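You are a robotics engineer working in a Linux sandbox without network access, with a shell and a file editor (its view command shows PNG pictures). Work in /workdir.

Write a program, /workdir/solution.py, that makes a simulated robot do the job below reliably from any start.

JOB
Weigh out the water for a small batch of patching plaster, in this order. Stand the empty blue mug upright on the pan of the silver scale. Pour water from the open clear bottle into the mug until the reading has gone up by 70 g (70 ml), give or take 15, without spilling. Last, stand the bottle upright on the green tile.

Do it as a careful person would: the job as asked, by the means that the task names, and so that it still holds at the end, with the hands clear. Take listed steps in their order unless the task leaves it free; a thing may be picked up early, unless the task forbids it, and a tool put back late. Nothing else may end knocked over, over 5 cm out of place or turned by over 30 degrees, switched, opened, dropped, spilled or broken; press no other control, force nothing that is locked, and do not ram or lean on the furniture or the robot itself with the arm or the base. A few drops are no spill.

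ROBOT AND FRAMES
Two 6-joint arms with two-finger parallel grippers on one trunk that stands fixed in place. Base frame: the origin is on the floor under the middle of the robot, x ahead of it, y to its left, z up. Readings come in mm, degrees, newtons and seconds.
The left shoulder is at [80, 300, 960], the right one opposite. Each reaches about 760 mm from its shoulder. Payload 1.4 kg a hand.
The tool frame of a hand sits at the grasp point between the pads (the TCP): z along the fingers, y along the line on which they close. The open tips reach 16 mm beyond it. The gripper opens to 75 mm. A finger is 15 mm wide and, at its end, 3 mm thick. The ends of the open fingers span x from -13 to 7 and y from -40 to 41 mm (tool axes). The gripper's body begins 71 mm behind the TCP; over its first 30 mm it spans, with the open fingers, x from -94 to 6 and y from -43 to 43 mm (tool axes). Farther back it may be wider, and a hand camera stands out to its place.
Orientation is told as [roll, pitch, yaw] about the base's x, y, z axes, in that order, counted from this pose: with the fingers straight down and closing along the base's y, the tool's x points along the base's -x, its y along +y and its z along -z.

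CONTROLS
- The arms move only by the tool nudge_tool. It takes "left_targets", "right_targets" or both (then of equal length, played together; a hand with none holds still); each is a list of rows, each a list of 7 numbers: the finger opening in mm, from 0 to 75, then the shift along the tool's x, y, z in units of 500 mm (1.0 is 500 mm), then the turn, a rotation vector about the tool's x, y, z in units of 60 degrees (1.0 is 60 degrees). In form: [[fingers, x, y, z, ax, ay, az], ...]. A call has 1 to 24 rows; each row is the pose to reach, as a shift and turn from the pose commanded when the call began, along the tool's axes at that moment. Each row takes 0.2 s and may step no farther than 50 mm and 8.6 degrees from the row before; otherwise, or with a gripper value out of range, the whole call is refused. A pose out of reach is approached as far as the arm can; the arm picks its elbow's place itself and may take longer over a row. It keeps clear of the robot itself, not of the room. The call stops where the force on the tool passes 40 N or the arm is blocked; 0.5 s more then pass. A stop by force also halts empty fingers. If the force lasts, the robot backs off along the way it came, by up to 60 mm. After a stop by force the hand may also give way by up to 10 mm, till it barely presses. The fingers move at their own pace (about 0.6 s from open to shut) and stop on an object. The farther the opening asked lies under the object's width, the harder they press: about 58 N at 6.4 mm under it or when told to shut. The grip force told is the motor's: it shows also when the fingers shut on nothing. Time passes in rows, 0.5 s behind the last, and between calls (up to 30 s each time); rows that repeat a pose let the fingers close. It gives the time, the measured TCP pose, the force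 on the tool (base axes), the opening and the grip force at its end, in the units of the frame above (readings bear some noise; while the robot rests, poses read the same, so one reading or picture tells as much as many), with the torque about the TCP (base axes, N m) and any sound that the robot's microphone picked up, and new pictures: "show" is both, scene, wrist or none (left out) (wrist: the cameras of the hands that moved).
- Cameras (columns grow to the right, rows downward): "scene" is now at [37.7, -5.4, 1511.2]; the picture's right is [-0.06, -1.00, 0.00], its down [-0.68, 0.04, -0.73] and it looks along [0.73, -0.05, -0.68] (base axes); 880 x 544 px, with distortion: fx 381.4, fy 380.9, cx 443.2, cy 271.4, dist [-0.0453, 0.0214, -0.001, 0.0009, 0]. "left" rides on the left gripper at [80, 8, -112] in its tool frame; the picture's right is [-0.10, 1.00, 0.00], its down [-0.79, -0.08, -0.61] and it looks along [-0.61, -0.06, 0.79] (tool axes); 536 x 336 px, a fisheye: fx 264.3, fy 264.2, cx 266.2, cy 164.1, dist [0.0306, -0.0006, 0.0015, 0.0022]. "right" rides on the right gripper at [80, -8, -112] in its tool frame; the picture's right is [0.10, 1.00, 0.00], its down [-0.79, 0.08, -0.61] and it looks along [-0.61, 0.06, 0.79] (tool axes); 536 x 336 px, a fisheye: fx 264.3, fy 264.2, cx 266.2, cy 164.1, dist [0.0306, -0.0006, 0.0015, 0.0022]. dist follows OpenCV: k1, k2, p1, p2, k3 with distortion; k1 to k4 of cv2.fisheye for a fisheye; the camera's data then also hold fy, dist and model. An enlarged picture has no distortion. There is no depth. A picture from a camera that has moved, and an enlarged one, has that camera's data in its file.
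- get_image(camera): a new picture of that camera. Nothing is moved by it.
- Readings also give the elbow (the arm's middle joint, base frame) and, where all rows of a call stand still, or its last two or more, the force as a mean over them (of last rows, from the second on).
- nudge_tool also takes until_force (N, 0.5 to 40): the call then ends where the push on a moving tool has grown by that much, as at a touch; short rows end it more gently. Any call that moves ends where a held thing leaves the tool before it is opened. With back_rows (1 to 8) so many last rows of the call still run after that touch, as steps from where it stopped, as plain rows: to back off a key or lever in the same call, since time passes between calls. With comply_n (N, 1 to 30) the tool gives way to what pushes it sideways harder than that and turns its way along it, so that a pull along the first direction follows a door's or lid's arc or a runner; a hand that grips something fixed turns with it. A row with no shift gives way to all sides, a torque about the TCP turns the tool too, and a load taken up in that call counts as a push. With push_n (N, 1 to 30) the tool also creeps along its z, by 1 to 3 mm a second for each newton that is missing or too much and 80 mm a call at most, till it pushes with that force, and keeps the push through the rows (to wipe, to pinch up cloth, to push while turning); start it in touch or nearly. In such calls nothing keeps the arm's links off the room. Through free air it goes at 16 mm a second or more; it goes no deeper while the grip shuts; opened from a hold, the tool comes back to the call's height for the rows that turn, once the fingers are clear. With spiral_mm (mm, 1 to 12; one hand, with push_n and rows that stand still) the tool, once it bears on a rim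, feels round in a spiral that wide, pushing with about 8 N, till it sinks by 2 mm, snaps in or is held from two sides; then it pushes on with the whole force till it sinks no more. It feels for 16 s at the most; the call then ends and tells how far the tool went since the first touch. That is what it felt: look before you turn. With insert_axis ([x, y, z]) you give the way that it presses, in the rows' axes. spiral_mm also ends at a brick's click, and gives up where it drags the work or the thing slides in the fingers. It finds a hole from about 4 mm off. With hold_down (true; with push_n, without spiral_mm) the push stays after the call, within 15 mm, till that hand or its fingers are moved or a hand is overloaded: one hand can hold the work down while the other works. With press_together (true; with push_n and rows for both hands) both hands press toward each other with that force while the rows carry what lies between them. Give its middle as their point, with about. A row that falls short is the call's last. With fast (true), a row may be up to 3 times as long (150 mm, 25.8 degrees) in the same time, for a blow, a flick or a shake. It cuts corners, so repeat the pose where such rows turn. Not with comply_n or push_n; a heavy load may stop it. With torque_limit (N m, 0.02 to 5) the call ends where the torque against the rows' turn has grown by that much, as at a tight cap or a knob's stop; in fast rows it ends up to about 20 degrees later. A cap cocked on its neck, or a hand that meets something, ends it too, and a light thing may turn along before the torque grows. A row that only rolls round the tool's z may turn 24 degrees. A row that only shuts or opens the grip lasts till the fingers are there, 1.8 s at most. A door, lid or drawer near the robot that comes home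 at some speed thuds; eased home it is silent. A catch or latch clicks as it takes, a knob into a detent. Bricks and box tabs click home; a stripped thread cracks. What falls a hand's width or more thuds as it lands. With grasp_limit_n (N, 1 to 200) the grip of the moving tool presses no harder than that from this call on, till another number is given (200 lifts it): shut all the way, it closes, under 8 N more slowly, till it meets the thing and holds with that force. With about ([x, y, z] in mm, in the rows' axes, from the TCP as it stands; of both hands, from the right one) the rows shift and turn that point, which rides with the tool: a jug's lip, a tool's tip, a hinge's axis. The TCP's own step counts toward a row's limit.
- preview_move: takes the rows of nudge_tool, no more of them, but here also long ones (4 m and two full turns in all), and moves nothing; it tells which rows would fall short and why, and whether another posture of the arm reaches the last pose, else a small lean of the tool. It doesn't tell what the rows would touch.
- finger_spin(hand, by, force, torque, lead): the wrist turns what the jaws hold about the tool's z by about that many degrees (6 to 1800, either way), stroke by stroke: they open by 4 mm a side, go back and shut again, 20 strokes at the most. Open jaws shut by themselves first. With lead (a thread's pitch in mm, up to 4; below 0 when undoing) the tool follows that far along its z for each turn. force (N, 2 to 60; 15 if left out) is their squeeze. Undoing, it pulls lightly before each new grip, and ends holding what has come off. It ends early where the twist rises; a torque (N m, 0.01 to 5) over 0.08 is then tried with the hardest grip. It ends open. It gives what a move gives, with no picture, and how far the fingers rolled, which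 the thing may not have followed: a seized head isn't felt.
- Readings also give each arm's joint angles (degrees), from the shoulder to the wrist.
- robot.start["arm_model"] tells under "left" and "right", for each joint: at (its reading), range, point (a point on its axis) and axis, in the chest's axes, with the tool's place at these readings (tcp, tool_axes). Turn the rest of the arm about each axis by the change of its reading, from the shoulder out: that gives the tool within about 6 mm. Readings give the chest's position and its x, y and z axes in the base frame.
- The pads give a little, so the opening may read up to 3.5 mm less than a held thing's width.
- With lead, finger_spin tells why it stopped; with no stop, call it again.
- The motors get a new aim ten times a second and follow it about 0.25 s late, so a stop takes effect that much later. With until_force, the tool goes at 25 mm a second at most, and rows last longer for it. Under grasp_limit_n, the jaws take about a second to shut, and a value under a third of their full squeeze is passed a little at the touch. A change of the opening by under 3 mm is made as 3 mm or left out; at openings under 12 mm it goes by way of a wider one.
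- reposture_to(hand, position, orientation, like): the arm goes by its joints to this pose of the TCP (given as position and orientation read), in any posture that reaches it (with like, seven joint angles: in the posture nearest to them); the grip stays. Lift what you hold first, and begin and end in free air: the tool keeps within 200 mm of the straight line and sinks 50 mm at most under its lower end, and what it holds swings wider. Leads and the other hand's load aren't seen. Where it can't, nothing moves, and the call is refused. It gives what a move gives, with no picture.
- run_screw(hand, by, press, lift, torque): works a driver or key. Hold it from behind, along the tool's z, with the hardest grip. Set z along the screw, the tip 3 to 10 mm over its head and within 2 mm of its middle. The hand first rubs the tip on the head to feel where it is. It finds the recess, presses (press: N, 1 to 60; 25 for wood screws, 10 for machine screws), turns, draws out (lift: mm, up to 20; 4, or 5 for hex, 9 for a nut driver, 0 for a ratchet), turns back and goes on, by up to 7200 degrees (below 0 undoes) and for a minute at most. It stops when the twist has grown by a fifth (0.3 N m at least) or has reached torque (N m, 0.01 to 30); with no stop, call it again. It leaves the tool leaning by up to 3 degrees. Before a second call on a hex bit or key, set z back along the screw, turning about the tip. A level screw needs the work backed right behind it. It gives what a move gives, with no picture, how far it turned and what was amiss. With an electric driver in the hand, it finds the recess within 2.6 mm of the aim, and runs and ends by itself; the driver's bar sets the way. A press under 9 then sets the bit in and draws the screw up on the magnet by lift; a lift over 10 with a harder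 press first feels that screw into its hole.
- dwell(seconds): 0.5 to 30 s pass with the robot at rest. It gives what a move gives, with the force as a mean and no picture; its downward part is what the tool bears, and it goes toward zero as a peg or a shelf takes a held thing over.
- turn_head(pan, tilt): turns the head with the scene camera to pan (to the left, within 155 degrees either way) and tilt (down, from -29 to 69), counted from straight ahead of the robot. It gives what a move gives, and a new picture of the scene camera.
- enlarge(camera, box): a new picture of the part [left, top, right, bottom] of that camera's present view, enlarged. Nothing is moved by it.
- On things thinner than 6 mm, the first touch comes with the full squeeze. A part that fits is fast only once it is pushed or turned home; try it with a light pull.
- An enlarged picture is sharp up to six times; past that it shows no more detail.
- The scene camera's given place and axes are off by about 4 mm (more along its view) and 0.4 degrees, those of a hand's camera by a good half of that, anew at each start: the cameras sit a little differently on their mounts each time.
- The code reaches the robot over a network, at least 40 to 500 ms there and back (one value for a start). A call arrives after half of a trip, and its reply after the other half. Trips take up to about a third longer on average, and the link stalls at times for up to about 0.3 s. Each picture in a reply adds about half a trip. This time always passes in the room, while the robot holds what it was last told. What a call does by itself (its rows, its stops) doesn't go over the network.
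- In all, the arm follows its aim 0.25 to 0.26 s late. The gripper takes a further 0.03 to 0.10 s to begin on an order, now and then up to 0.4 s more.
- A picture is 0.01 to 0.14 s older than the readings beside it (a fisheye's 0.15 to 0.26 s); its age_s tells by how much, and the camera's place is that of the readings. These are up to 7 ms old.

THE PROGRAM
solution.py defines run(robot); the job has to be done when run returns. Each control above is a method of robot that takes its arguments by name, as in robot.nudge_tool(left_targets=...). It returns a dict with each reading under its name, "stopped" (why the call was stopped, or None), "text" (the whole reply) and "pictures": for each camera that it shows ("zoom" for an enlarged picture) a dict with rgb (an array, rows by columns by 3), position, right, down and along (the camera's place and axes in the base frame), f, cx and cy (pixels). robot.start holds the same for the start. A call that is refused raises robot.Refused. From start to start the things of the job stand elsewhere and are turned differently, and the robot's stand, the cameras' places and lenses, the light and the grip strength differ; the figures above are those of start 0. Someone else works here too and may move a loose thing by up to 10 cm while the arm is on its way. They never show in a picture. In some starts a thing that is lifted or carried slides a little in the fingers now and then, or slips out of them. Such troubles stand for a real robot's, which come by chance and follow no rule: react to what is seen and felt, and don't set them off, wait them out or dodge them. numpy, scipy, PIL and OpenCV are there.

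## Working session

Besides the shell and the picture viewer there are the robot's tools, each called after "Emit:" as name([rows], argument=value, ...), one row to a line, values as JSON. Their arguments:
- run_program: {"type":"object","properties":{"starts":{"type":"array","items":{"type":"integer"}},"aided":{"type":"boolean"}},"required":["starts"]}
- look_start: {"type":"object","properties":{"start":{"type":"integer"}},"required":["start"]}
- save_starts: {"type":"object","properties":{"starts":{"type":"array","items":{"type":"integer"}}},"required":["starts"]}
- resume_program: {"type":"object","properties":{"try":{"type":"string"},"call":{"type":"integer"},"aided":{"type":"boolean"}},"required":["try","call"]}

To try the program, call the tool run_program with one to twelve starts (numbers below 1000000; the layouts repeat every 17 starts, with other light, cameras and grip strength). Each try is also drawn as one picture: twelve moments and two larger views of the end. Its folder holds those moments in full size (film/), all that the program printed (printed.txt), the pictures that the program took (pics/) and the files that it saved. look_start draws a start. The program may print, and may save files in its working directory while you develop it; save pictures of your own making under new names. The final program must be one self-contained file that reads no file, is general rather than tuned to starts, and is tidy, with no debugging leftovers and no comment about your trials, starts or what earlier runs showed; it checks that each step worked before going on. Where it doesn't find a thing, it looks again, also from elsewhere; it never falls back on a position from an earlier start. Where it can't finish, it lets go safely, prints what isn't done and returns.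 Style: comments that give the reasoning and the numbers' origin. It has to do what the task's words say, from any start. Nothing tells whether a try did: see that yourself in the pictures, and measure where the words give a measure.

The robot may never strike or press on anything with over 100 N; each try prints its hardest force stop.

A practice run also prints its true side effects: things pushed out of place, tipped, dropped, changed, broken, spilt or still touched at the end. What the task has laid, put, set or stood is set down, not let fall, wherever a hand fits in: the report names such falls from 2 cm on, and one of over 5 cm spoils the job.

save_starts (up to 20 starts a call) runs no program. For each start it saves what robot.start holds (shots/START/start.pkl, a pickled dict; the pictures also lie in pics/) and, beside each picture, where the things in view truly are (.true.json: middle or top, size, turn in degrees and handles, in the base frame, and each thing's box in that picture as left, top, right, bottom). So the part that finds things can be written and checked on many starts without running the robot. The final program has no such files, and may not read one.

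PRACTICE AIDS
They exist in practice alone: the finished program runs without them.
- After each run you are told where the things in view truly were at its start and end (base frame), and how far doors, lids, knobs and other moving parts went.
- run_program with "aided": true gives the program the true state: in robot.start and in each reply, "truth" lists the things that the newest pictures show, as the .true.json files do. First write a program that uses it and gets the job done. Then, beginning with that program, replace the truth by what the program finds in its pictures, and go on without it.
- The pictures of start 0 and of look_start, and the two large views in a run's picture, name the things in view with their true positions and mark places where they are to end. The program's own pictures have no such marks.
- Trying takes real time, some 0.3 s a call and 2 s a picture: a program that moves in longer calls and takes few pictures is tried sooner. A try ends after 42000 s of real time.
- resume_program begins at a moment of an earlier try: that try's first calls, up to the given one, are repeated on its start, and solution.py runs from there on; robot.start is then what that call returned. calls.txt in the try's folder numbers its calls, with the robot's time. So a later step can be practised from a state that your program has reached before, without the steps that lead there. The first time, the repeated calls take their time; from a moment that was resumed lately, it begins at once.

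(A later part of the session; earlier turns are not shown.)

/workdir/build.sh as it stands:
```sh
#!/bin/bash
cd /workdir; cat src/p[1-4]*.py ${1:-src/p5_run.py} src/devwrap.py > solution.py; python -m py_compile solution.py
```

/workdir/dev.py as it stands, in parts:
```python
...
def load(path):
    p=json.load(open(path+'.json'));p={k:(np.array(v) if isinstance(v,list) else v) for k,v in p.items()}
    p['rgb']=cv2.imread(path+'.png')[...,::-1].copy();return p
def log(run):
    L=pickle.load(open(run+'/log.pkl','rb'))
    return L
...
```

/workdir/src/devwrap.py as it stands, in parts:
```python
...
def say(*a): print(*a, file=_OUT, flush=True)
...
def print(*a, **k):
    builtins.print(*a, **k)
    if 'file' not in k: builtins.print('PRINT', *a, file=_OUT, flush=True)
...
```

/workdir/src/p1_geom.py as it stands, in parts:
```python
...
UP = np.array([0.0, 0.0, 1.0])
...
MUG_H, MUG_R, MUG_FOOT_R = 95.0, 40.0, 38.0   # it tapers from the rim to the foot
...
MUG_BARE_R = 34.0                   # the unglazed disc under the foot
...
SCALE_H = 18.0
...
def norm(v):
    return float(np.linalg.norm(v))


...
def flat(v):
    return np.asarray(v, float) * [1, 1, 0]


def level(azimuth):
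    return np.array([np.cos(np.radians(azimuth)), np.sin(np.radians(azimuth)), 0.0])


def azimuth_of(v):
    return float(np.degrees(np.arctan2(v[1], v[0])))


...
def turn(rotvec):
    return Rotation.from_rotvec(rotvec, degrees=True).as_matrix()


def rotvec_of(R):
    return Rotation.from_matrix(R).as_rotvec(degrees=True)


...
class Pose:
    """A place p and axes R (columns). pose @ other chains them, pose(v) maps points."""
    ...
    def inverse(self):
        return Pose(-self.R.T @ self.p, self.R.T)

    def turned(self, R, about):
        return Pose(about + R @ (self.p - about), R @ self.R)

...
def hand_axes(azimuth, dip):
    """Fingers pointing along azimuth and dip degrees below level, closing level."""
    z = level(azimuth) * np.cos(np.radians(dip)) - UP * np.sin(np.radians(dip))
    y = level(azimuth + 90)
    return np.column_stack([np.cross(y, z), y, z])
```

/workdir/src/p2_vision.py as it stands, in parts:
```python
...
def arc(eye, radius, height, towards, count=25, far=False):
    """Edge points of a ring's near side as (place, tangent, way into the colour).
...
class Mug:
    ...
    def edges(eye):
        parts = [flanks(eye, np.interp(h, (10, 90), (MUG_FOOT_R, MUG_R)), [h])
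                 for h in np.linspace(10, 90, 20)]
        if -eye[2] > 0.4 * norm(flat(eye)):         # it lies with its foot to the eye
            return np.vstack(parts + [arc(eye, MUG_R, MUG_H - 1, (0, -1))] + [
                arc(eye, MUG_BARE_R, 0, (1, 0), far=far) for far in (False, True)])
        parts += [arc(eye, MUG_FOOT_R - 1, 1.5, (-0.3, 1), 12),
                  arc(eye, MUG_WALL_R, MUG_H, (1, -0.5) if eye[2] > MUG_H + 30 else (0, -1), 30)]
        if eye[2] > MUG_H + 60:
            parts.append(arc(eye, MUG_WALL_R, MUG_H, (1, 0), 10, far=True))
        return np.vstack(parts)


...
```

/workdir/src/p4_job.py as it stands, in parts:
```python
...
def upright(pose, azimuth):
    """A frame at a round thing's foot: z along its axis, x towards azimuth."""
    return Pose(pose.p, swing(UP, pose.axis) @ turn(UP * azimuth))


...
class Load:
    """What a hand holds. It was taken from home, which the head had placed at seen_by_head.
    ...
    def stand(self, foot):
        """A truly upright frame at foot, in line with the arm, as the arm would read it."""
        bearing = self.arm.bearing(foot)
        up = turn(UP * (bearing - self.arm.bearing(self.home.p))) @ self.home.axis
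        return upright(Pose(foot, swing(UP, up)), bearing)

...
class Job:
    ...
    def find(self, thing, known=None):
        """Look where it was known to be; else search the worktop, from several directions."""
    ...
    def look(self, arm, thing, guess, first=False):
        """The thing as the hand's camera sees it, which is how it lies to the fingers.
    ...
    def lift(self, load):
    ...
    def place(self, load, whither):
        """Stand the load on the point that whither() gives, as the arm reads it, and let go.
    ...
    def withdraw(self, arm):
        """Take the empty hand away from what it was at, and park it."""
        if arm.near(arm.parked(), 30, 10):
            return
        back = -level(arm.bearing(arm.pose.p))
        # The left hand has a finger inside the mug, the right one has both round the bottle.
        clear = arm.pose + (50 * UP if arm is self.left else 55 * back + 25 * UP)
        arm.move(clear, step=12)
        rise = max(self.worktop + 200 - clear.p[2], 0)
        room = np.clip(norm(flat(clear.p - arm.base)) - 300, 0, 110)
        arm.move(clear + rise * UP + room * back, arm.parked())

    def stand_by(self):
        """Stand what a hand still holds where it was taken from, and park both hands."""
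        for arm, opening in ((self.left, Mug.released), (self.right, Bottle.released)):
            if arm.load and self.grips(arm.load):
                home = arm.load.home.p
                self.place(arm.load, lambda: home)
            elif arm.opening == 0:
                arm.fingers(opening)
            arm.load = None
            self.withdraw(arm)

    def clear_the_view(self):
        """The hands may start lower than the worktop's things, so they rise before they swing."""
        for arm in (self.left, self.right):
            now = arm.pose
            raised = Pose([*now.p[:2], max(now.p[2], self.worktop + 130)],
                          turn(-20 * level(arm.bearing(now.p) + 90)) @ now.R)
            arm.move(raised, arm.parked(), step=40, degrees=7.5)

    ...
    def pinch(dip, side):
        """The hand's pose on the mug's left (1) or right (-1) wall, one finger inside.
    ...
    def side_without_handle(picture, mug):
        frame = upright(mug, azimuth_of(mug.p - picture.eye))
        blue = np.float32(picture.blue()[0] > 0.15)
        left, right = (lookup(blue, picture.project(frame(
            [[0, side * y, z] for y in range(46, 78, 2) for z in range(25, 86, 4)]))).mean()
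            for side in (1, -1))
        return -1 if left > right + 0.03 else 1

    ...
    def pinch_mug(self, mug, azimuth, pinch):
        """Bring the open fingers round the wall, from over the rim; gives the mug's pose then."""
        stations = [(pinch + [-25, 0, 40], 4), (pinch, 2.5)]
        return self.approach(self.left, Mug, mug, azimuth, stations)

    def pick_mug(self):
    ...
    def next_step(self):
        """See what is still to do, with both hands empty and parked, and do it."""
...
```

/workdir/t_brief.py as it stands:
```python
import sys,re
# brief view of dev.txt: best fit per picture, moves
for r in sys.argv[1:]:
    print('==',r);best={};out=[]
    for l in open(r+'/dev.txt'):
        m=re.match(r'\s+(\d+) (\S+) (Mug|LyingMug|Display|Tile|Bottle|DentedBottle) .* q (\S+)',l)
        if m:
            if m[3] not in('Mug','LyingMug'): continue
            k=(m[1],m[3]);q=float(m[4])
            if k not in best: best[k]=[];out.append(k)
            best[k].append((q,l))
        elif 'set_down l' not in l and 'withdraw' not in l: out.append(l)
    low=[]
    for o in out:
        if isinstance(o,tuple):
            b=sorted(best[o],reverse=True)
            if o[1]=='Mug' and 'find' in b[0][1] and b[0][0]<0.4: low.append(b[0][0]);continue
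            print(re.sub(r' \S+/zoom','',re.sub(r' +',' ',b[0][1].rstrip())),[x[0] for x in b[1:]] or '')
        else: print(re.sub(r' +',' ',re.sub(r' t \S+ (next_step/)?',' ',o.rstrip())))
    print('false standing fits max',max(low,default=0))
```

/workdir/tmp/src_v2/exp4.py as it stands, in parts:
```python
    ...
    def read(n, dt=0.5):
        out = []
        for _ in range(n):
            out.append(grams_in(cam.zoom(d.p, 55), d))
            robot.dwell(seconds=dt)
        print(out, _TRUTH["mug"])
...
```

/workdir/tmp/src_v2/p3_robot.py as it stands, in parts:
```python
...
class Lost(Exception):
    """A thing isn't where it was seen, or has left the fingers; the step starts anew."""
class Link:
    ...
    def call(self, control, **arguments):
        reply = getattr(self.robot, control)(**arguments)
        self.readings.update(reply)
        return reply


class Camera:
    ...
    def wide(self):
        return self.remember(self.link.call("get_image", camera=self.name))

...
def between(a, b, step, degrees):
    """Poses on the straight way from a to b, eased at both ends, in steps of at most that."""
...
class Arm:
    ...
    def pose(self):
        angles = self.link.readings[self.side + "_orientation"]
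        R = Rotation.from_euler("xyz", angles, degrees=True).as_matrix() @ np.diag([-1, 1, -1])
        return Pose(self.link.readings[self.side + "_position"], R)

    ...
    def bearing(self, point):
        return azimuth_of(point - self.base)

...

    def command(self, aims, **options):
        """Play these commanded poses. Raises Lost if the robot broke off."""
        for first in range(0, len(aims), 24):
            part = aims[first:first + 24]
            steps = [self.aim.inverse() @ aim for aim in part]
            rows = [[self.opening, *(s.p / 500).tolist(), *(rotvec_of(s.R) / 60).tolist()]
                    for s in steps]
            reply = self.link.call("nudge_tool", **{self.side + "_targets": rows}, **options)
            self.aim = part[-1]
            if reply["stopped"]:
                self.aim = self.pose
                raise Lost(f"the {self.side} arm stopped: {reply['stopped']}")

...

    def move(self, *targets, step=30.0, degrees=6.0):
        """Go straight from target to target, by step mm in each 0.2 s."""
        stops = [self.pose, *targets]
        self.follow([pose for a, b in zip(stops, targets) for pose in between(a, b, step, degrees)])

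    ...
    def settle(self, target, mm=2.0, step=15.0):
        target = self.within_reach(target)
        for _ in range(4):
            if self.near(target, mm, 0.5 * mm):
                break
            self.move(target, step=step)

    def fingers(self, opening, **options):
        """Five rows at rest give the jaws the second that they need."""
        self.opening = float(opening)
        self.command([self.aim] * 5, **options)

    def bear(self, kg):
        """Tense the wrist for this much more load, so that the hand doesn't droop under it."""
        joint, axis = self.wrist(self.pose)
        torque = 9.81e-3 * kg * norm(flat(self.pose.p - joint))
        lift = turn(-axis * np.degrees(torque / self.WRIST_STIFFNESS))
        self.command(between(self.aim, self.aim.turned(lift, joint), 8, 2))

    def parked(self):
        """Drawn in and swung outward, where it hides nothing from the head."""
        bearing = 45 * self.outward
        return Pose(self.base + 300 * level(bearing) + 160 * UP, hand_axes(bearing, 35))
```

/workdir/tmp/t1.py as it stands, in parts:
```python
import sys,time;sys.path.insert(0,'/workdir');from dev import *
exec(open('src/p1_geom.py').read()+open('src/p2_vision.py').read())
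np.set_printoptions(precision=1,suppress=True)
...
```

```bash
cd /workdir && python - <<'E'
s=open('src/p3_robot.py').read()
old=s[s.index('    def command('):s.index('    def move(')]
new='''    def aim_for(self):
        """What to command for a pose, as a function that keeps the present difference."""
        now = self.pose
        shift, twist = self.aim.p - now.p, self.aim.R @ now.R.T
        return lambda pose: Pose(pose.p + shift, twist @ pose.R)

    def command(self, aims, **options):
        """Play these commanded poses. Raises Lost if the robot broke off."""
        for first in range(0, len(aims), 24):
            part, aim_for = aims[first:first + 24], self.aim_for()
            steps = [self.aim.inverse() @ aim for aim in part]
            rows = [[self.opening, *(s.p / 500).tolist(), *(rotvec_of(s.R) / 60).tolist()]
                    for s in steps]
            reply = self.link.call("nudge_tool", **{self.side + "_targets": rows}, **options)
            self.aim = part[-1]
            if reply["stopped"]:
                self.aim = self.pose
                raise Lost(f"the {self.side} arm stopped: {reply['stopped']}")
            if "out of reach" in reply["text"]:     # the rows after that one weren't played
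                self.aim = aim_for(self.pose)
                raise Lost(f"the {self.side} arm fell short")

    def follow(self, poses):
        """Go through the poses, a row each; more where a row's 50 mm or 8.6 degrees won't do."""
        aims = list(map(self.aim_for(), map(self.within_reach, poses)))
        legs = zip([self.aim, *aims], aims)
        self.command([row for a, b in legs for row in between(a, b, 48, 8.3)])

'''
s=s.replace(old,new);open('src/p3_robot.py','w').write(s)

s=open('src/p2_vision.py').read()
old=s[s.index("        if -eye[2] > 0.4"):s.index("        parts += [arc(eye, MUG_FOOT_R - 1")]
new='''        if eye[2] < 0:                  # it lies with its foot to the eye
            parts += [arc(eye, MUG_R, MUG_H - 1, (0, -1)), arc(eye, MUG_BARE_R, 0, (1, 0))]
            if -eye[2] > 0.4 * norm(flat(eye)):
                parts.append(arc(eye, MUG_BARE_R, 0, (1, 0), far=True))
            return np.vstack(parts)
'''
s=s.replace(old,new);open('src/p2_vision.py','w').write(s)

s=open('src/p4_job.py').read()
old=s[s.index("        back = -level(arm.bearing(arm.pose.p))"):s.index("    def stand_by")]
new='''        bearing = arm.bearing(arm.pose.p)
        back = -level(bearing)
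        # The left hand has a finger inside the mug, the right one has both round the bottle.
        clear = arm.pose + (50 * UP if arm is self.left else 55 * back + 25 * UP)
        arm.move(clear, step=12)
        rise = max(self.worktop + 200 - clear.p[2], 0)
        room = np.clip(norm(flat(clear.p - arm.base)) - 300, 0, 110)
        # A hand that points sideways comes into line meanwhile, or its wrist would run out.
        in_line = turn(UP * (bearing - azimuth_of(clear.axis))) @ clear.R
        arm.move(Pose(clear.p + rise * UP + room * back, in_line), arm.parked())

'''
s=s.replace(old,new);open('src/p4_job.py','w').write(s)
E
cat > src/exp_tip.py <<'E'


def run(robot):
    # dev: tip the mug over towards a chosen heading, then let the job right it
    job = Job(robot)
    t = _TRUTH['mug']
    key = (round(t['centre'][0]), round(t['centre'][1]))
    theta = min(THETAS.items(), key=lambda kv: np.hypot(kv[0][0] - key[0], kv[0][1] - key[1]))[1]
    job.clear_the_view()
    job.display = job.find(Display); job.worktop = job.display.p[2] - SCALE_H
    job.mug = job.find(Mug)
    arm = job.left
    way = level(arm.bearing(job.mug.p) + theta)
    spot = job.mug.p + 35 * X + 25 * Y - 55 * way * [way[0] < 0 or 0.5, 1, 0]
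    for k in range(4):
        try:
            job.stand_by(); job.mug = job.find(Mug, job.mug)
            job.pick_mug(); load = arm.load
            job.place(load, lambda: spot + load.misread)
            break
        except Lost as e: print('setup', str(e)[:60])
    job.mug = job.find(Mug, Pose(spot))
    fr = upright(job.mug, arm.bearing(job.mug.p))
    lookout = fr @ Pose([-115, 0, MUG_H + 30], hand_axes(0, 35))
    arm.opening = 54.0; arm.move(lookout + 60 * UP, lookout)
    mug, _ = job.look(arm, Mug, job.mug, first=True)
    arm.fingers(0)
    fr = upright(mug, arm.bearing(mug.p))
    at = fr @ Pose([-8, 0, MUG_H - 10], hand_axes(0, 42))
    try:
        arm.settle(at + 50 * UP, 3); arm.settle(at, 3)
        far = 112 if abs(theta) < 140 else 90
        arm.move(at + 50 * way + 8 * UP, at + 85 * way + 18 * UP, at + far * way + 25 * UP, at + far * way + 90 * UP, step=15)
    except Lost as e: print('tip', str(e)[:60])
    job.stand_by(); job.head.wide()
    say('TIPPED', theta, _TRUTH['mug']); print('tipped', theta, _TRUTH['mug']['tilt'], 'call', len(_LOG))
    job.pick_mug = job.place_mug = lambda: setattr(job, 'over', True)
    for k in range(7):
        try:
            job.next_step()
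        except Lost as trouble:
            print(str(trouble)[:70])
        if job.over:
            print("stands")
            break


THETAS = {(505, 241): -90, (540, 207): -130, (556, 229): -40, (552, 299): 175, (576, 235): 140, (545, 260): 0, (564, 266): -65, (524, 227): 55,
          (533, 178): 100, (543, 261): -105, (567, 166): 30, (586, 342): -160}
E
./build.sh src/exp_tip.py
```

```text
(no output)
```

Emit:
run_program(starts=[0,4,5,9], aided=true)

```text
start 0: the program ran to its end; ended at 155 s after 127 calls; force stops 0; side effects: none; picture: runs/029_start0/film.png
truly, at the start (base frame, mm): mug middle [505.0, 241.0, 942.0], turned -175.0 degrees; tint scale pan top [584.0, 50.0, 913.0], turned -90.0 degrees; water bottle middle [569.0, -119.0, 991.0], turned 155.0 degrees; wall tile middle [429.0, -209.0, 899.0], turned -12.0 degrees; water bottle cap middle [546.0, -250.0, 901.0], turned -90.0 degrees; small mixing paddle middle [543.0, -400.0, 908.0], turned -90.0 degrees; tint scale tare button middle [480.0, -5.0, 914.0], slid to -0.0 (shut 0.0, open 2.0); tint scale middle [566.0, 50.0, 904.0], turned -90.0 degrees; right worktop cabinet top drawer middle [644.0, -520.0, 774.0], slid to 0.0 (shut 0.0, open 439.0); proud brass screw middle [720.0, -330.0, 948.0], slid to 0.0 (shut 0.0, open 21.0); middle worktop cabinet drawer middle [644.0, 85.0, 774.0], slid to 0.0 (shut 0.0, open 439.0); proud black screw middle [720.0, -260.0, 948.0], slid to 0.0 (shut 0.0, open 21.0); filled drywall patch middle [750.0, 320.0, 901.0], turned -86.0 degrees
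truly, at the end (base frame, mm): mug middle [568.0, 314.0, 942.0], turned -128.0 degrees; tint scale pan top [584.0, 50.0, 913.0], turned -90.0 degrees; water bottle middle [569.0, -119.0, 991.0], turned 155.0 degrees; wall tile middle [429.0, -209.0, 899.0], turned -12.0 degrees; small mixing paddle middle [543.0, -400.0, 908.0], turned -90.0 degrees; water bottle cap middle [546.0, -250.0, 901.0], turned -90.0 degrees
truly, parts that move: tint scale tare button slides from 0 (shut) to 2 (open) mm: -0 at the start, -0 to -0 on the way, -0 at the end; right worktop cabinet top drawer slides from 0 (shut) to 439 (open) mm: 0 at the start, 0 to 0 on the way, 0 at the end; proud brass screw slides from 0 (shut) to 21 (open) mm: 0 at the start, 0 to 0 on the way, 0 at the end; middle worktop cabinet drawer slides from 0 (shut) to 439 (open) mm: 0 at the start, 0 to 0 on the way, 0 at the end; proud black screw slides from 0 (shut) to 21 (open) mm: 0 at the start, 0 to 0 on the way, 0 at the end; left worktop cabinet top drawer slides from 0 (shut) to 439 (open) mm: 0 at the start, 0 to 0 on the way, 0 at the end
tipped -90 89 call 61
stands

start 4: the program ran to its end; ended at 92 s after 69 calls; force stops 0; side effects: none; picture: runs/029_start4/film.png
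truly, at the start (base frame, mm): mug middle [556.0, 229.0, 942.0], turned 87.0 degrees; tint scale pan top [638.0, 14.0, 913.0], turned -90.0 degrees; water bottle middle [699.0, -151.0, 991.0], turned 20.0 degrees; wall tile middle [520.0, -176.0, 899.0], turned -90.0 degrees; water bottle cap middle [600.0, -286.0, 901.0], turned -90.0 degrees; small mixing paddle middle [597.0, -436.0, 908.0], turned -90.0 degrees; tint scale tare button middle [534.0, -41.0, 914.0], slid to -0.0 (shut 0.0, open 2.0); tint scale middle [620.0, 14.0, 904.0], turned -90.0 degrees; right worktop cabinet top drawer middle [744.0, -520.0, 774.0], slid to 0.0 (shut 0.0, open 439.0); middle worktop cabinet drawer middle [744.0, 85.0, 774.0], slid to 0.0 (shut 0.0, open 439.0)
truly, at the end (base frame, mm): mug middle [606.0, 235.0, 942.0], turned 116.0 degrees; tint scale pan top [638.0, 14.0, 913.0], turned -90.0 degrees; water bottle middle [699.0, -151.0, 991.0], turned 20.0 degrees; wall tile middle [520.0, -176.0, 899.0], turned -90.0 degrees; small mixing paddle middle [597.0, -436.0, 908.0], turned -90.0 degrees
truly, parts that move: tint scale tare button slides from 0 (shut) to 2 (open) mm: -0 at the start, -0 to -0 on the way, -0 at the end; right worktop cabinet top drawer slides from 0 (shut) to 439 (open) mm: 0 at the start, 0 to 0 on the way, 0 at the end; middle worktop cabinet drawer slides from 0 (shut) to 439 (open) mm: 0 at the start, 0 to 0 on the way, 0 at the end
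tipped -40 0 call 65
stands

start 5: the program ran to its end; ended at 101 s after 68 calls; force stops 0; side effects: none; picture: runs/029_start5/film.png
truly, at the start (base frame, mm): mug middle [552.0, 299.0, 942.0], turned 65.0 degrees; tint scale pan top [573.0, 0.0, 913.0], turned -90.0 degrees; water bottle middle [579.0, -221.0, 991.0], turned 93.0 degrees; wall tile middle [423.0, -209.0, 899.0], turned -96.0 degrees; water bottle cap middle [535.0, -300.0, 901.0], turned -90.0 degrees; small mixing paddle middle [532.0, -450.0, 908.0], turned -90.0 degrees; tint scale tare button middle [469.0, -55.0, 914.0], slid to -0.0 (shut 0.0, open 2.0); tint scale middle [555.0, 0.0, 904.0], turned -90.0 degrees; proud black screw middle [720.0, -310.0, 948.0], slid to 0.0 (shut 0.0, open 21.0); proud brass screw middle [720.0, -380.0, 948.0], slid to 0.0 (shut 0.0, open 21.0); middle worktop cabinet drawer middle [644.0, 35.0, 774.0], slid to 0.0 (shut 0.0, open 439.0); filled drywall patch middle [750.0, 270.0, 901.0], turned -86.0 degrees; right worktop cabinet top drawer middle [644.0, -570.0, 774.0], slid to 0.0 (shut 0.0, open 439.0)
truly, at the end (base frame, mm): mug middle [640.0, 315.0, 942.0], turned 71.0 degrees; tint scale pan top [573.0, 0.0, 913.0], turned -90.0 degrees; water bottle middle [579.0, -221.0, 991.0], turned 93.0 degrees; wall tile middle [423.0, -209.0, 899.0], turned -96.0 degrees; small mixing paddle middle [532.0, -450.0, 908.0], turned -90.0 degrees; water bottle cap middle [535.0, -300.0, 901.0], turned -90.0 degrees
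truly, parts that move: tint scale tare button slides from 0 (shut) to 2 (open) mm: -0 at the start, -0 to -0 on the way, -0 at the end; proud black screw slides from 0 (shut) to 21 (open) mm: 0 at the start, 0 to 0 on the way, 0 at the end; proud brass screw slides from 0 (shut) to 21 (open) mm: 0 at the start, 0 to 0 on the way, 0 at the end; middle worktop cabinet drawer slides from 0 (shut) to 439 (open) mm: 0 at the start, 0 to 0 on the way, 0 at the end; right worktop cabinet top drawer slides from 0 (shut) to 439 (open) mm: 0 at the start, 0 to 0 on the way, 0 at the end; moisture meter switch slides from 0 (shut) to 14 (open) mm: 0 at the start, 0 to 0 on the way, 0 at the end; left worktop cabinet top drawer slides from 0 (shut) to 439 (open) mm: 0 at the start, 0 to 0 on the way, 0 at the end
tipped 175 0 call 64
stands

start 9: the program ran to its end; ended at 75 s after 56 calls; force stops 0; side effects: none; picture: runs/029_start9/film.png
truly, at the start (base frame, mm): mug middle [545.0, 260.0, 942.0], turned -173.0 degrees; tint scale pan top [638.0, 112.0, 913.0], turned -90.0 degrees; water bottle middle [724.0, -185.0, 991.0], turned 88.0 degrees; wall tile middle [529.0, -53.0, 899.0], turned 170.0 degrees; small mixing paddle middle [597.0, -338.0, 908.0], turned -90.0 degrees; water bottle cap middle [600.0, -188.0, 901.0], turned -90.0 degrees; tint scale tare button middle [534.0, 57.0, 914.0], slid to -0.0 (shut 0.0, open 2.0); tint scale middle [620.0, 112.0, 904.0], turned -90.0 degrees; right worktop cabinet top drawer middle [744.0, -520.0, 774.0], slid to 0.0 (shut 0.0, open 439.0); proud brass screw middle [820.0, -330.0, 948.0], slid to 0.0 (shut 0.0, open 21.0); proud black screw middle [820.0, -260.0, 948.0], slid to 0.0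 (shut 0.0, open 21.0)
truly, at the end (base frame, mm): mug middle [682.0, 276.0, 942.0], turned -178.0 degrees; tint scale pan top [638.0, 112.0, 913.0], turned -90.0 degrees; water bottle middle [724.0, -185.0, 991.0], turned 88.0 degrees; wall tile middle [529.0, -53.0, 899.0], turned 170.0 degrees; small mixing paddle middle [597.0, -338.0, 908.0], turned -90.0 degrees
truly, parts that move: tint scale tare button slides from 0 (shut) to 2 (open) mm: -0 at the start, -0 to -0 on the way, -0 at the end; right worktop cabinet top drawer slides from 0 (shut) to 439 (open) mm: 0 at the start, 0 to 0 on the way, 0 at the end; proud brass screw slides from 0 (shut) to 21 (open) mm: 0 at the start, 0 to 0 on the way, 0 at the end; proud black screw slides from 0 (shut) to 21 (open) mm: 0 at the start, 0 to 0 on the way, 0 at the end; middle worktop cabinet drawer slides from 0 (shut) to 439 (open) mm: 0 at the start, 0 to 0 on the way, 0 at the end
tipped 0 0 call 52
stands
```

```bash
cd /workdir && python - <<'E'
s=open('src/exp_tip.py').read()
a=s.index("    spot = job.mug.p");b=s.index("    job.stand_by(); job.head.wide()")
s=s[:a]+'''    spot = job.mug.p + 20 * Y + (60 * X if way[0] < -0.5 else -10 * X)
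    dip = float(np.clip(35 - 20 * np.cos(np.radians(theta)), 20, 52))
    for k in range(4):
        try:
            job.stand_by(); job.mug = job.find(Mug, job.mug)
            lookout = upright(job.mug, arm.bearing(job.mug.p)) @ Pose([-115, 0, MUG_H + 30], hand_axes(0, max(dip, 30)))
            arm.opening = 54.0; arm.move(lookout + 60 * UP, lookout)
            mug, picture = job.look(arm, Mug, job.mug, first=True)
            mug = job.pinch_mug(mug, arm.bearing(mug.p), job.pinch(dip, job.side_without_handle(picture, mug)))
            job.lift(Load(arm, Mug, mug, job.mug)); load = arm.load
            foot = spot + load.misread + 15 * UP
            up = load.stand(foot)
            arm.move(up @ load.hold.inverse(), step=15)
            tilted = up.turned(turn(56 * np.cross(UP, way)), foot + 38 * way)
            try: arm.settle(tilted @ load.hold.inverse(), 6)
            except Lost as e: print('tilt', str(e)[:50])
            arm.load = None; arm.bear(-0.3); arm.fingers(60)
            arm.move(arm.pose + 45 * tilted.axis + 5 * UP, arm.pose + 60 * tilted.axis + 50 * UP, step=15)
            break
        except Lost as e: print('setup', str(e)[:60])
'''+s[b:]
open('src/exp_tip.py','w').write(s)
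E
./build.sh src/exp_tip.py; python t_brief.py runs/029_start0 | cut -c1-150 | awk '/TIPPED/{f=1} f' | head -40
```

```text
TIPPED -90 {'name': 'mug', 'centre': [531.0, 248.0, 926.0], 'size': [116.0, 78.0, 95.0], 'yaw': 162.0, 'tilt': 89, 'foot_top_z': [864.0, 987.0], 'hand
PRINT tipped -90 89 call 61
 85 LyingMug [562.4 287.1 935. ] axis [-16.9 -54.7] tilt 90.1 q 0.79 err [ 0.5 -3.8 0.5] truetilt (89, 162.0) [0.79, 0.54, 0.52, 0.33, 0.28, 0.24, 0.2
86 right_mug/move l 24 [ 452.2 202.1 1089.3] F [-3.8 5. -2.9] w 54.0 0.1 q [119. 2. 143. -74.]
87 right_mug/move l 6 [ 463.1 185.5 1015.4] F [-0.9 -0.3 4.1] w 54.0 0.1 q [129. -19. 142. -79.]
 88 Mug [572.4 293.5 915.8] axis [-16.3 -54.9] tilt 90.9 q 0.90 err [ 11. 2.5 -19.4] truetilt (89, 162.0) 
89 right_mug/pinch_mug/approach/settle/move l 8 [521.9 178.8 954.3] F [-4.9 3.8 2.2] w 54.0 0.1 q [121. -30. 139. -83.]
90 right_mug/pinch_mug/approach/settle/move l 1 [526.9 178.5 959.3] F [-5.6 2.9 2.5] w 54.0 0.0 q [120. -30. 138. -83.]
 91 Mug [574.1 293.5 918.1] axis [-16.9 -54.8] tilt 90.2 q 0.84 err [ 12.3 2.5 -16.4] truetilt (89, 162.0) 
92 right_mug/pinch_mug/approach/settle/move l 5 [560.4 212.4 952.8] F [-4.7 1.5 0.7] w 54.0 0.1 q [117. -34. 132. -86.]
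 93 Mug [573.1 292.3 920.1] axis [-16.7 -54.8] tilt 89.9 q 0.93 err [ 11.4 1.4 -14.3] truetilt (89, 162.0) 
94 right_mug/pinch_mug/approach/settle/move l 1 [560.3 211.3 952.4] F [-1. 0. -2.8] w 54.0 0.0 q [117. -33. 132. -86.]
95 right_mug/pinch_mug/approach/settle/move l 1 [560. 210.5 952.4] F [ 0.7 -0.7 -3. ] w 54.0 0.0 q [117. -32. 132. -86.]
96 right_mug/pinch_mug/approach/settle/move l 1 [560.3 210.6 954.5] F [-0.8 -0.6 -2.3] w 54.0 0.1 q [117. -32. 132. -85.]
 97 Mug [572.5 290.9 920.2] axis [-16.9 -54.8] tilt 89.9 q 0.91 err [ 10.6 -0.1 -14.1] truetilt (89, 162.0) 
98 right_mug/pinch_mug/approach/settle/move l 1 [559.3 209.5 956.7] F [-1. 0.5 -2.2] w 54.0 0.0 q [117. -32. 132. -85.]
 99 Mug [572.4 290.3 920.3] axis [-16.9 -54.8] tilt 90.0 q 0.91 err [ 10.5 -0.6 -14.2] truetilt (89, 162.0) 
100 right_mug/lift/fingers l 5 [558.5 210.3 957.3] F [0.1 0. 0.6] w 9.0 57.5 q [117. -32. 133. -85.]
101 right_mug/lift/bear l 5 [562.4 206.3 968.2] F [-0.4 0.1 -0.8] w 7.1 57.7 q [117. -36. 132. -85.]
102 right_mug/lift/move l 4 [561.6 206.7 984.9] F [ 0.4 0.7 -5.5] w 7.1 58.2 q [116. -31. 131. -84.]
 103 Mug [592.9 281.3 939.6] axis [-27.2 -50.1] tilt 84.0 q 0.89 err [ 9.9 0.1 -13.6] truetilt (84, 154.0) 
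 104 Mug [592.9 281.2 939.7] axis [-27.3 -50. ] tilt 84.1 q 0.87 err [ 9.9 1.3 -13.5] truetilt (84, 154.0) 
105 right_mug/place/settle/move l 20 [ 586.4 316.5 1033.2] F [-11.9 -1.1 -9.9] w 7.1 58.1 q [69. 39. 87. -4.]
106 right_mug/place/settle/move l 2 [ 590.5 318. 1023.9] F [-5.6 -0.7 -5.3] w 7.0 58.0 q [69. 39. 87. -4.]
 107 Mug [590.1 280.8 939.6] axis [-0. 0.3] tilt 0.3 q 0.84 err [ 0.7 -1.4 -7.9] truetilt 4 
108 right_mug/place/move l 4 [ 578.1 361.8 1018.4] F [8.2 0.3 0.3] w 7.0 57.7 q [73. 37. 86. -4.]
 109 Mug [580. 324.5 933.6] axis [0.5 0.5] tilt 0.7 q 0.93 err [ 1.2 -2.7 -7.9] truetilt 4 
110 right_mug/place/settle/move l 3 [572.3 362. 991.3] F [ 7. -0.3 -1.1] w 7.0 57.9 q [82. 30. 86. -4.]
 111 Mug [574.9 324.8 907. ] axis [0. 0.5] tilt 0.5 q 0.91 err [ 0.7 -2.4 -7.5] truetilt 4 
120 right_mug/place/set_down/bear l 3 [572. 362.1 972.7] F [5.7 0.8 1.4] w 7.0 58.4 q [88. 23. 86. -4.]
121 right_mug/place/set_down/fingers l 5 [572.3 361.7 973.1] F [ 3.8 0. -0.3] w 40.0 0.0 q [88. 23. 86. -4.]
 127 Mug [577.2 326.8 900. ] axis [0. 0.2] tilt 0.3 q 0.86 err [-2.4 -1.9 5.5] truetilt 0 
PRINT stands
false standing fits max 0.17
```

Emit:
run_program(starts=[4,5,9,1], aided=true)

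```text
start 4: the program crashed; ended at 49 s after 35 calls; force stops 0; side effects: mug blue tipped; picture: runs/030_start4/film.png
truly, at the start (base frame, mm): mug middle [556.0, 229.0, 942.0], turned 87.0 degrees; tint scale pan top [638.0, 14.0, 913.0], turned -90.0 degrees; water bottle middle [699.0, -151.0, 991.0], turned 20.0 degrees; wall tile middle [520.0, -176.0, 899.0], turned -90.0 degrees; water bottle cap middle [600.0, -286.0, 901.0], turned -90.0 degrees; small mixing paddle middle [597.0, -436.0, 908.0], turned -90.0 degrees; tint scale tare button middle [534.0, -41.0, 914.0], slid to -0.0 (shut 0.0, open 2.0); tint scale middle [620.0, 14.0, 904.0], turned -90.0 degrees; right worktop cabinet top drawer middle [744.0, -520.0, 774.0], slid to 0.0 (shut 0.0, open 439.0); middle worktop cabinet drawer middle [744.0, 85.0, 774.0], slid to 0.0 (shut 0.0, open 439.0)
truly, at the end (base frame, mm): mug middle [527.0, 218.0, 926.0], turned -21.0 degrees; tint scale pan top [638.0, 14.0, 913.0], turned -90.0 degrees; water bottle middle [699.0, -151.0, 991.0], turned 20.0 degrees; wall tile middle [520.0, -176.0, 899.0], turned -90.0 degrees; tint scale tare button middle [534.0, -41.0, 914.0], slid to -0.0 (shut 0.0, open 2.0); tint scale middle [620.0, 14.0, 904.0], turned -90.0 degrees; middle worktop cabinet drawer middle [744.0, 85.0, 774.0], slid to 0.0 (shut 0.0, open 439.0); backsplash sample middle [820.0, -16.0, 940.0], turned -90.0 degrees; small mixing paddle middle [597.0, -436.0, 908.0], turned -90.0 degrees; filled drywall patch middle [850.0, 320.0, 901.0], turned -86.0 degrees
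truly, parts that move: tint scale tare button slides from 0 (shut) to 2 (open) mm: -0 at the start, -0 to -0 on the way, -0 at the end; right worktop cabinet top drawer slides from 0 (shut) to 439 (open) mm: 0 at the start, 0 to 0 on the way, 0 at the end; middle worktop cabinet drawer slides from 0 (shut) to 439 (open) mm: 0 at the start, 0 to 0 on the way, 0 at the end
setup the left arm fell short
setup the left arm fell short
setup the left arm fell short
setup the left arm fell short
Traceback (most recent call last):
  File "solution.py", line 1354, in run
    try: _run(Spy(robot))
         ~~~~^^^^^^^^^^^^
  File "solution.py", line 1280, in run
    job.stand_by(); job.head.wide()
    ~~~~~~~~~~~~^^
  File "solution.py", line 960, in stand_by
    self.withdraw(arm)
    ~~~~~~~~~~~~~^^^^^
  File "solution.py", line 944, in withdraw
    arm.move(clear, step=12)
    ~~~~~~~~^^^^^^^^^^^^^^^^
  File "solution.py", line 666, in move
    self.follow([pose for a, b in zip(stops, targets) for pose in between(a, b, step, degrees)])
    ~~~~~~~~~~~^^^^^^^^^^^^^^^^^^^^^^^^^^^^^^^^^^^^^^^^^^^^^^^^^^^^^^^^^^^^^^^^^^^^^^^^^^^^^^^^^
  File "solution.py", line 661, in follow
    self.command([row for a, b in legs for row in between(a, b, 48, 8.3)])
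    ~~~~~~~~~~~~^^^^^^^^^^^^^^^^^^^^^^^^^^^^^^^^^^^^^^^^^^^^^^^^^^^^^^^^^^
  File "solution.py", line 655, in command
    raise Lost(f"the {self.side} arm fell short")
<run_path>.Lost: the left arm fell short

start 5: the program ran to its end; ended at 151 s after 107 calls; force stops 0; side effects: none; picture: runs/030_start5/film.png
truly, at the start (base frame, mm): mug middle [552.0, 299.0, 942.0], turned 65.0 degrees; tint scale pan top [573.0, 0.0, 913.0], turned -90.0 degrees; water bottle middle [579.0, -221.0, 991.0], turned 93.0 degrees; wall tile middle [423.0, -209.0, 899.0], turned -96.0 degrees; water bottle cap middle [535.0, -300.0, 901.0], turned -90.0 degrees; small mixing paddle middle [532.0, -450.0, 908.0], turned -90.0 degrees; tint scale tare button middle [469.0, -55.0, 914.0], slid to -0.0 (shut 0.0, open 2.0); tint scale middle [555.0, 0.0, 904.0], turned -90.0 degrees; proud black screw middle [720.0, -310.0, 948.0], slid to 0.0 (shut 0.0, open 21.0); proud brass screw middle [720.0, -380.0, 948.0], slid to 0.0 (shut 0.0, open 21.0); middle worktop cabinet drawer middle [644.0, 35.0, 774.0], slid to 0.0 (shut 0.0, open 439.0); filled drywall patch middle [750.0, 270.0, 901.0], turned -86.0 degrees; right worktop cabinet top drawer middle [644.0, -570.0, 774.0], slid to 0.0 (shut 0.0, open 439.0)
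truly, at the end (base frame, mm): mug middle [546.0, 283.0, 942.0], turned -2.0 degrees; tint scale pan top [573.0, 0.0, 913.0], turned -90.0 degrees; water bottle middle [579.0, -221.0, 991.0], turned 93.0 degrees; wall tile middle [423.0, -209.0, 899.0], turned -96.0 degrees; small mixing paddle middle [532.0, -450.0, 908.0], turned -90.0 degrees; water bottle cap middle [535.0, -300.0, 901.0], turned -90.0 degrees
truly, parts that move: tint scale tare button slides from 0 (shut) to 2 (open) mm: -0 at the start, -0 to -0 on the way, -0 at the end; proud black screw slides from 0 (shut) to 21 (open) mm: 0 at the start, 0 to 0 on the way, 0 at the end; proud brass screw slides from 0 (shut) to 21 (open) mm: 0 at the start, 0 to 0 on the way, 0 at the end; middle worktop cabinet drawer slides from 0 (shut) to 439 (open) mm: 0 at the start, 0 to 0 on the way, 0 at the end; right worktop cabinet top drawer slides from 0 (shut) to 439 (open) mm: 0 at the start, 0 to 0 on the way, 0 at the end; moisture meter switch slides from 0 (shut) to 14 (open) mm: 0 at the start, 0 to 0 on the way, 0 at the end; left worktop cabinet top drawer slides from 0 (shut) to 439 (open) mm: 0 at the start, 0 to 0 on the way, 0 at the end
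tipped 175 89 call 36
stands

start 9: the program crashed; ended at 81 s after 57 calls; force stops 0; side effects: mug blue tipped; picture: runs/030_start9/film.png
truly, at the start (base frame, mm): mug middle [545.0, 260.0, 942.0], turned -173.0 degrees; tint scale pan top [638.0, 112.0, 913.0], turned -90.0 degrees; water bottle middle [724.0, -185.0, 991.0], turned 88.0 degrees; wall tile middle [529.0, -53.0, 899.0], turned 170.0 degrees; small mixing paddle middle [597.0, -338.0, 908.0], turned -90.0 degrees; water bottle cap middle [600.0, -188.0, 901.0], turned -90.0 degrees; tint scale tare button middle [534.0, 57.0, 914.0], slid to -0.0 (shut 0.0, open 2.0); tint scale middle [620.0, 112.0, 904.0], turned -90.0 degrees; right worktop cabinet top drawer middle [744.0, -520.0, 774.0], slid to 0.0 (shut 0.0, open 439.0); proud brass screw middle [820.0, -330.0, 948.0], slid to 0.0 (shut 0.0, open 21.0); proud black screw middle [820.0, -260.0, 948.0], slid to 0.0 (shut 0.0, open 21.0)
truly, at the end (base frame, mm): mug middle [-33.0, 298.0, 31.0], turned 100.0 degrees; tint scale pan top [638.0, 112.0, 913.0], turned -90.0 degrees; water bottle middle [724.0, -185.0, 991.0], turned 88.0 degrees; wall tile middle [529.0, -53.0, 899.0], turned 170.0 degrees; tint scale middle [620.0, 112.0, 904.0], turned -90.0 degrees; tint scale tare button middle [534.0, 57.0, 914.0], slid to -0.0 (shut 0.0, open 2.0); filled drywall patch middle [850.0, 320.0, 901.0], turned -86.0 degrees; middle worktop cabinet drawer middle [744.0, 85.0, 774.0], slid to 0.0 (shut 0.0, open 439.0); backsplash sample middle [820.0, 82.0, 940.0], turned -90.0 degrees; small mixing paddle middle [597.0, -338.0, 908.0], turned -90.0 degrees
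truly, parts that move: tint scale tare button slides from 0 (shut) to 2 (open) mm: -0 at the start, -0 to -0 on the way, -0 at the end; right worktop cabinet top drawer slides from 0 (shut) to 439 (open) mm: 0 at the start, 0 to 0 on the way, 0 at the end; proud brass screw slides from 0 (shut) to 21 (open) mm: 0 at the start, 0 to 0 on the way, 0 at the end; proud black screw slides from 0 (shut) to 21 (open) mm: 0 at the start, 0 to 0 on the way, 0 at the end; middle worktop cabinet drawer slides from 0 (shut) to 439 (open) mm: 0 at the start, 0 to 0 on the way, 0 at the end; left worktop cabinet top drawer slides from 0 (shut) to 439 (open) mm: 0 at the start, 0 to 0 on the way, 0 at the end
setup the mug isn't where it was seen
setup the left arm stopped: stopped in row 5 (left hand): the held
setup the left arm fell short
setup the left arm fell short
Traceback (most recent call last):
  File "solution.py", line 1354, in run
    try: _run(Spy(robot))
         ~~~~^^^^^^^^^^^^
  File "solution.py", line 1280, in run
    job.stand_by(); job.head.wide()
    ~~~~~~~~~~~~^^
  File "solution.py", line 960, in stand_by
    self.withdraw(arm)
    ~~~~~~~~~~~~~^^^^^
  File "solution.py", line 944, in withdraw
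    arm.move(clear, step=12)
    ~~~~~~~~^^^^^^^^^^^^^^^^
  File "solution.py", line 666, in move
    self.follow([pose for a, b in zip(stops, targets) for pose in between(a, b, step, degrees)])
    ~~~~~~~~~~~^^^^^^^^^^^^^^^^^^^^^^^^^^^^^^^^^^^^^^^^^^^^^^^^^^^^^^^^^^^^^^^^^^^^^^^^^^^^^^^^^
  File "solution.py", line 661, in follow
    self.command([row for a, b in legs for row in between(a, b, 48, 8.3)])
    ~~~~~~~~~~~~^^^^^^^^^^^^^^^^^^^^^^^^^^^^^^^^^^^^^^^^^^^^^^^^^^^^^^^^^^
  File "solution.py", line 655, in command
    raise Lost(f"the {self.side} arm fell short")
<run_path>.Lost: the left arm fell short

start 1: the program ran to its end; ended at 126 s after 91 calls; force stops 0; side effects: none; picture: runs/030_start1/film.png
truly, at the start (base frame, mm): mug middle [540.0, 207.0, 942.0], turned 155.0 degrees; tint scale pan top [638.0, 0.0, 913.0], turned -90.0 degrees; water bottle middle [675.0, -290.0, 991.0], turned 28.0 degrees; wall tile middle [499.0, -287.0, 899.0], turned -98.0 degrees; water bottle cap middle [600.0, -300.0, 901.0], turned -90.0 degrees; small mixing paddle middle [597.0, -450.0, 908.0], turned -90.0 degrees; tint scale tare button middle [534.0, -55.0, 914.0], slid to -0.0 (shut 0.0, open 2.0); tint scale middle [620.0, 0.0, 904.0], turned -90.0 degrees; proud black screw middle [820.0, -360.0, 948.0], slid to 0.0 (shut 0.0, open 21.0); proud brass screw middle [820.0, -430.0, 948.0], slid to 0.0 (shut 0.0, open 21.0)
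truly, at the end (base frame, mm): mug middle [579.0, 214.0, 942.0], turned -156.0 degrees; tint scale pan top [638.0, 0.0, 913.0], turned -90.0 degrees; water bottle middle [675.0, -290.0, 991.0], turned 28.0 degrees; wall tile middle [499.0, -287.0, 899.0], turned -98.0 degrees; small mixing paddle middle [597.0, -450.0, 908.0], turned -90.0 degrees
truly, parts that move: tint scale tare button slides from 0 (shut) to 2 (open) mm: -0 at the start, -0 to -0 on the way, -0 at the end; proud black screw slides from 0 (shut) to 21 (open) mm: 0 at the start, 0 to 0 on the way, 0 at the end; proud brass screw slides from 0 (shut) to 21 (open) mm: 0 at the start, 0 to 0 on the way, 0 at the end; middle worktop cabinet drawer slides from 0 (shut) to 439 (open) mm: 0 at the start, 0 to 0 on the way, 0 at the end; left worktop cabinet top drawer slides from 0 (shut) to 439 (open) mm: 0 at the start, 0 to 0 on the way, 0 at the end
tipped -130 89 call 37
the left arm stopped: stopped in row 21 (left hand): the held thing le
stands
```

```bash
cd /workdir && for s in 4 9; do echo == $s; grep -E "^[0-9]+ t|!!|PRINT" runs/030_start$s/dev.txt | sed -E 's/ t [0-9.]+ / /; s/ +/ /g; s/hand out of reach, approached as far as the arm can//' | cut -c1-150 | tail -n $([ $s = 4 ] && echo 16 || echo 34); done; python - <<'E'
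from lib import *
L=log('runs/030_start9');last=None
for l in L:
    t=l['truth'].get('mug')
    if t and (t['centre'],t['tilt'])!=last: print(l['n'],l['tag'][-30:],t['centre'],t['tilt']);last=(t['centre'],t['tilt'])
E
```

```text
== 4
29 bear l 2 [508. 161.3 968. ] F [-5.7 2.8 -3.8] w 6.2 49.7 q [ 36. 83. 122. 0.]
30 fingers l 5 [508.5 167.5 974.3] F [-0.9 0.4 -1. ] w 60.1 0.1 q [ 35. 84. 124. -0.]
31 move l 10 [ 483.2 160.8 1000.6] F [11.6 -7.7 3.9] w 60.1 0.2 q [ 38. 88. 125. 2.]
 !! 31 None ['left : row 6 (row 6: joint 4 at its end (1 is at the shoulder); short by 9.0 mm and 0.0 degrees)']
PRINT setup the left arm fell short
32 stand_by/withdraw/move l 6 [ 481.1 161.9 1003.3] F [ 3. -0.5 -1.1] w 60.1 0.0 q [ 39. 88. 125. 2.]
 !! 32 None ['left : row 2 (row 2: joint 4 at its end (1 is at the shoulder); short by 11.0 mm and 0.0 degrees)']
PRINT setup the left arm fell short
33 stand_by/withdraw/move l 6 [ 480.2 162.6 1006.9] F [ 2.3 -2.2 0.4] w 60.1 0.0 q [ 38. 88. 125. 1.]
 !! 33 None ['left : row 2 (row 2: joint 4 at its end (1 is at the shoulder); short by 11.0 mm and 0.0 degrees)']
PRINT setup the left arm fell short
34 stand_by/withdraw/move l 6 [ 479. 163.9 1012.5] F [ 1.9 -1.5 -0.2] w 60.1 0.2 q [ 40. 87. 125. 1.]
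 !! 34 None ['left : row 2 (row 2: joint 4 at its end (1 is at the shoulder); short by 11.0 mm and 0.0 degrees)']
PRINT setup the left arm fell short
35 stand_by/withdraw/move l 6 [ 477.7 165. 1015.9] F [-1.9 1.6 -2.5] w 60.1 0.0 q [ 39. 88. 125. 1.]
 !! 35 None ['left : row 2 (row 2: joint 4 at its end (1 is at the shoulder); short by 11.0 mm and 0.0 degrees)']
== 9
24 pinch_mug/approach/settle/move l 1 [626.6 313.5 988.3] F [-1. 0.5 1. ] w 54.0 0.0 q [103. -16. 84. -0.]
26 lift/fingers l 5 [626.9 312.8 989.6] F [2. 0.3 1.7] w 10.5 50.3 q [103. -17. 84. 0.]
27 lift/bear l 5 [ 637.4 314.2 1010.3] F [ 0.4 0.1 -0.5] w 0.0 27.1 q [104. -23. 84. -0.]
 !! 27 stopped in row 5 (left hand): the held thing left the tool; the commanded pose is now the measured one []
PRINT setup the left arm stopped: stopped in row 5 (left hand): the held
28 stand_by/fingers l 5 [ 637.3 314. 1010.3] F [-0.7 0.3 0.4] w 40.0 0.0 q [104. -23. 84. -0.]
29 stand_by/withdraw/move l 6 [ 637.6 313.5 1048. ] F [ 1.2 -0.5 -6. ] w 40.0 0.0 q [ 97. -13. 84. -0.]
30 stand_by/withdraw/move l 21 [ 271.7 511.6 1131.6] F [-1.6 -3. -2.6] w 40.0 0.0 q [106. 46. 90. 1.]
32 move l 18 [ 522.1 286.5 1023.6] F [1.1 0.9 3.6] w 54.0 0.1 q [112. 6. 90. 0.]
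34 pinch_mug/approach/settle/move l 9 [ 607.5 316.6 1019.8] F [-5.1 -0.7 0.6] w 54.0 0.0 q [102. -8. 83. -0.]
35 pinch_mug/approach/settle/move l 1 [ 612. 318. 1028.6] F [-6.2 0.1 -1.1] w 54.0 0.1 q [101. -8. 83. -0.]
37 pinch_mug/approach/settle/move l 4 [637.9 318.1 989.3] F [-5.8 -0.2 0.2] w 54.0 0.1 q [ 98. -13. 84. -0.]
38 pinch_mug/approach/settle/move l 1 [639.7 314.8 993.7] F [-5.3 0.4 0.1] w 54.0 0.0 q [ 98. -12. 84. -0.]
39 pinch_mug/approach/settle/move l 1 [640.3 315.1 994.6] F [1.4 0.1 2.2] w 54.0 0.0 q [ 98. -12. 84. -0.]
40 pinch_mug/approach/settle/move l 1 [639.3 315.2 992.3] F [1.6 0. 1.6] w 54.0 0.1 q [ 98. -13. 84. -0.]
42 pinch_mug/approach/settle/move l 1 [637. 315.4 987.1] F [6.4 0.6 2. ] w 54.0 0.0 q [100. -16. 84. -0.]
43 pinch_mug/approach/settle/move l 1 [636.6 315.5 987.2] F [4.3 0.2 0.2] w 54.0 0.0 q [100. -16. 84. -0.]
44 pinch_mug/approach/settle/move l 1 [635.5 315.1 987.5] F [5.5 0.3 0.6] w 54.0 0.2 q [101. -16. 84. -0.]
46 lift/fingers l 5 [635.1 312.3 989.8] F [3.8 0.7 1. ] w 9.7 50.0 q [101. -16. 83. -0.]
47 lift/bear l 5 [636.6 313.4 993.8] F [0.9 1.1 0.7] w 8.9 50.1 q [102. -18. 84. -0.]
48 lift/move l 4 [634.1 314.4 994.5] F [-0.3 0.3 -6.7] w 8.9 49.6 q [ 99. -12. 84. -0.]
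50 move l 7 [ 560.4 317.2 1022.4] F [ 6. 0.1 -2.5] w 8.9 49.7 q [114. -10. 83. 0.]
51 settle/move l 13 [ 511.6 307.9 1021. ] F [-12.4 0. -9.6] w 5.9 49.5 q [34. 87. 89. -1.]
52 settle/move l 3 [507.4 307. 996.9] F [-5.7 1.5 -6.4] w 5.9 49.7 q [35. 87. 89. -1.]
53 bear l 1 [506.8 306.8 993.4] F [11.4 -0.8 1.6] w 5.9 49.8 q [36. 87. 89. -1.]
54 fingers l 5 [505.7 307.7 991.3] F [-0.1 0.4 0.3] w 59.9 0.1 q [36. 87. 89. -1.]
55 move l 10 [502.8 306.4 997.7] F [-4.8 0.8 -2.7] w 59.9 0.1 q [35. 88. 89. -1.]
 !! 55 None ['left : row 1 (row 1: joint 4 at its end (1 is at the shoulder); short by 7.0 mm and 0.0 degrees)']
PRINT setup the left arm fell short
56 stand_by/withdraw/move l 6 [ 493. 306.2 1011. ] F [13.3 0. 5. ] w 59.9 0.2 q [38. 88. 89. -1.]
 !! 56 None ['left : row 3 (row 3: joint 4 at its end (1 is at the shoulder); short by 13.0 mm and 0.0 degrees)', 'heard: thud, thud']
PRINT setup the left arm fell short
57 stand_by/withdraw/move l 6 [ 492.5 306. 1012.1] F [-1. 0.4 -1.8] w 59.9 0.1 q [38. 88. 89. -1.]
 !! 57 None ['left : row 2 (row 2: joint 4 at its end (1 is at the shoulder); short by 12.0 mm and 0.0 degrees)']
1 clear_the_view/move [545.0, 260.0, 942.0] 0
8 move [602.0, 277.0, 942.0] 0
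9 look/zoom [603.0, 277.0, 943.0] 0
10 stand_by/withdraw/move [605.0, 278.0, 942.0] 0
26 lift/fingers [603.0, 278.0, 943.0] 1
27 lift/bear [615.0, 279.0, 942.0] 0
46 lift/fingers [611.0, 280.0, 943.0] 2
47 lift/bear [617.0, 281.0, 944.0] 5
48 lift/move [612.0, 282.0, 944.0] 3
50 move [539.0, 283.0, 973.0] 2
51 settle/move [471.0, 271.0, 989.0] 36
52 settle/move [465.0, 270.0, 968.0] 40
53 bear [464.0, 270.0, 964.0] 41
54 fingers [447.0, 270.0, 959.0] 26
55 move [441.0, 272.0, 957.0] 21
56 stand_by/withdraw/move [165.0, 202.0, 98.0] 82
57 stand_by/withdraw/move [-33.0, 298.0, 31.0] 89
```

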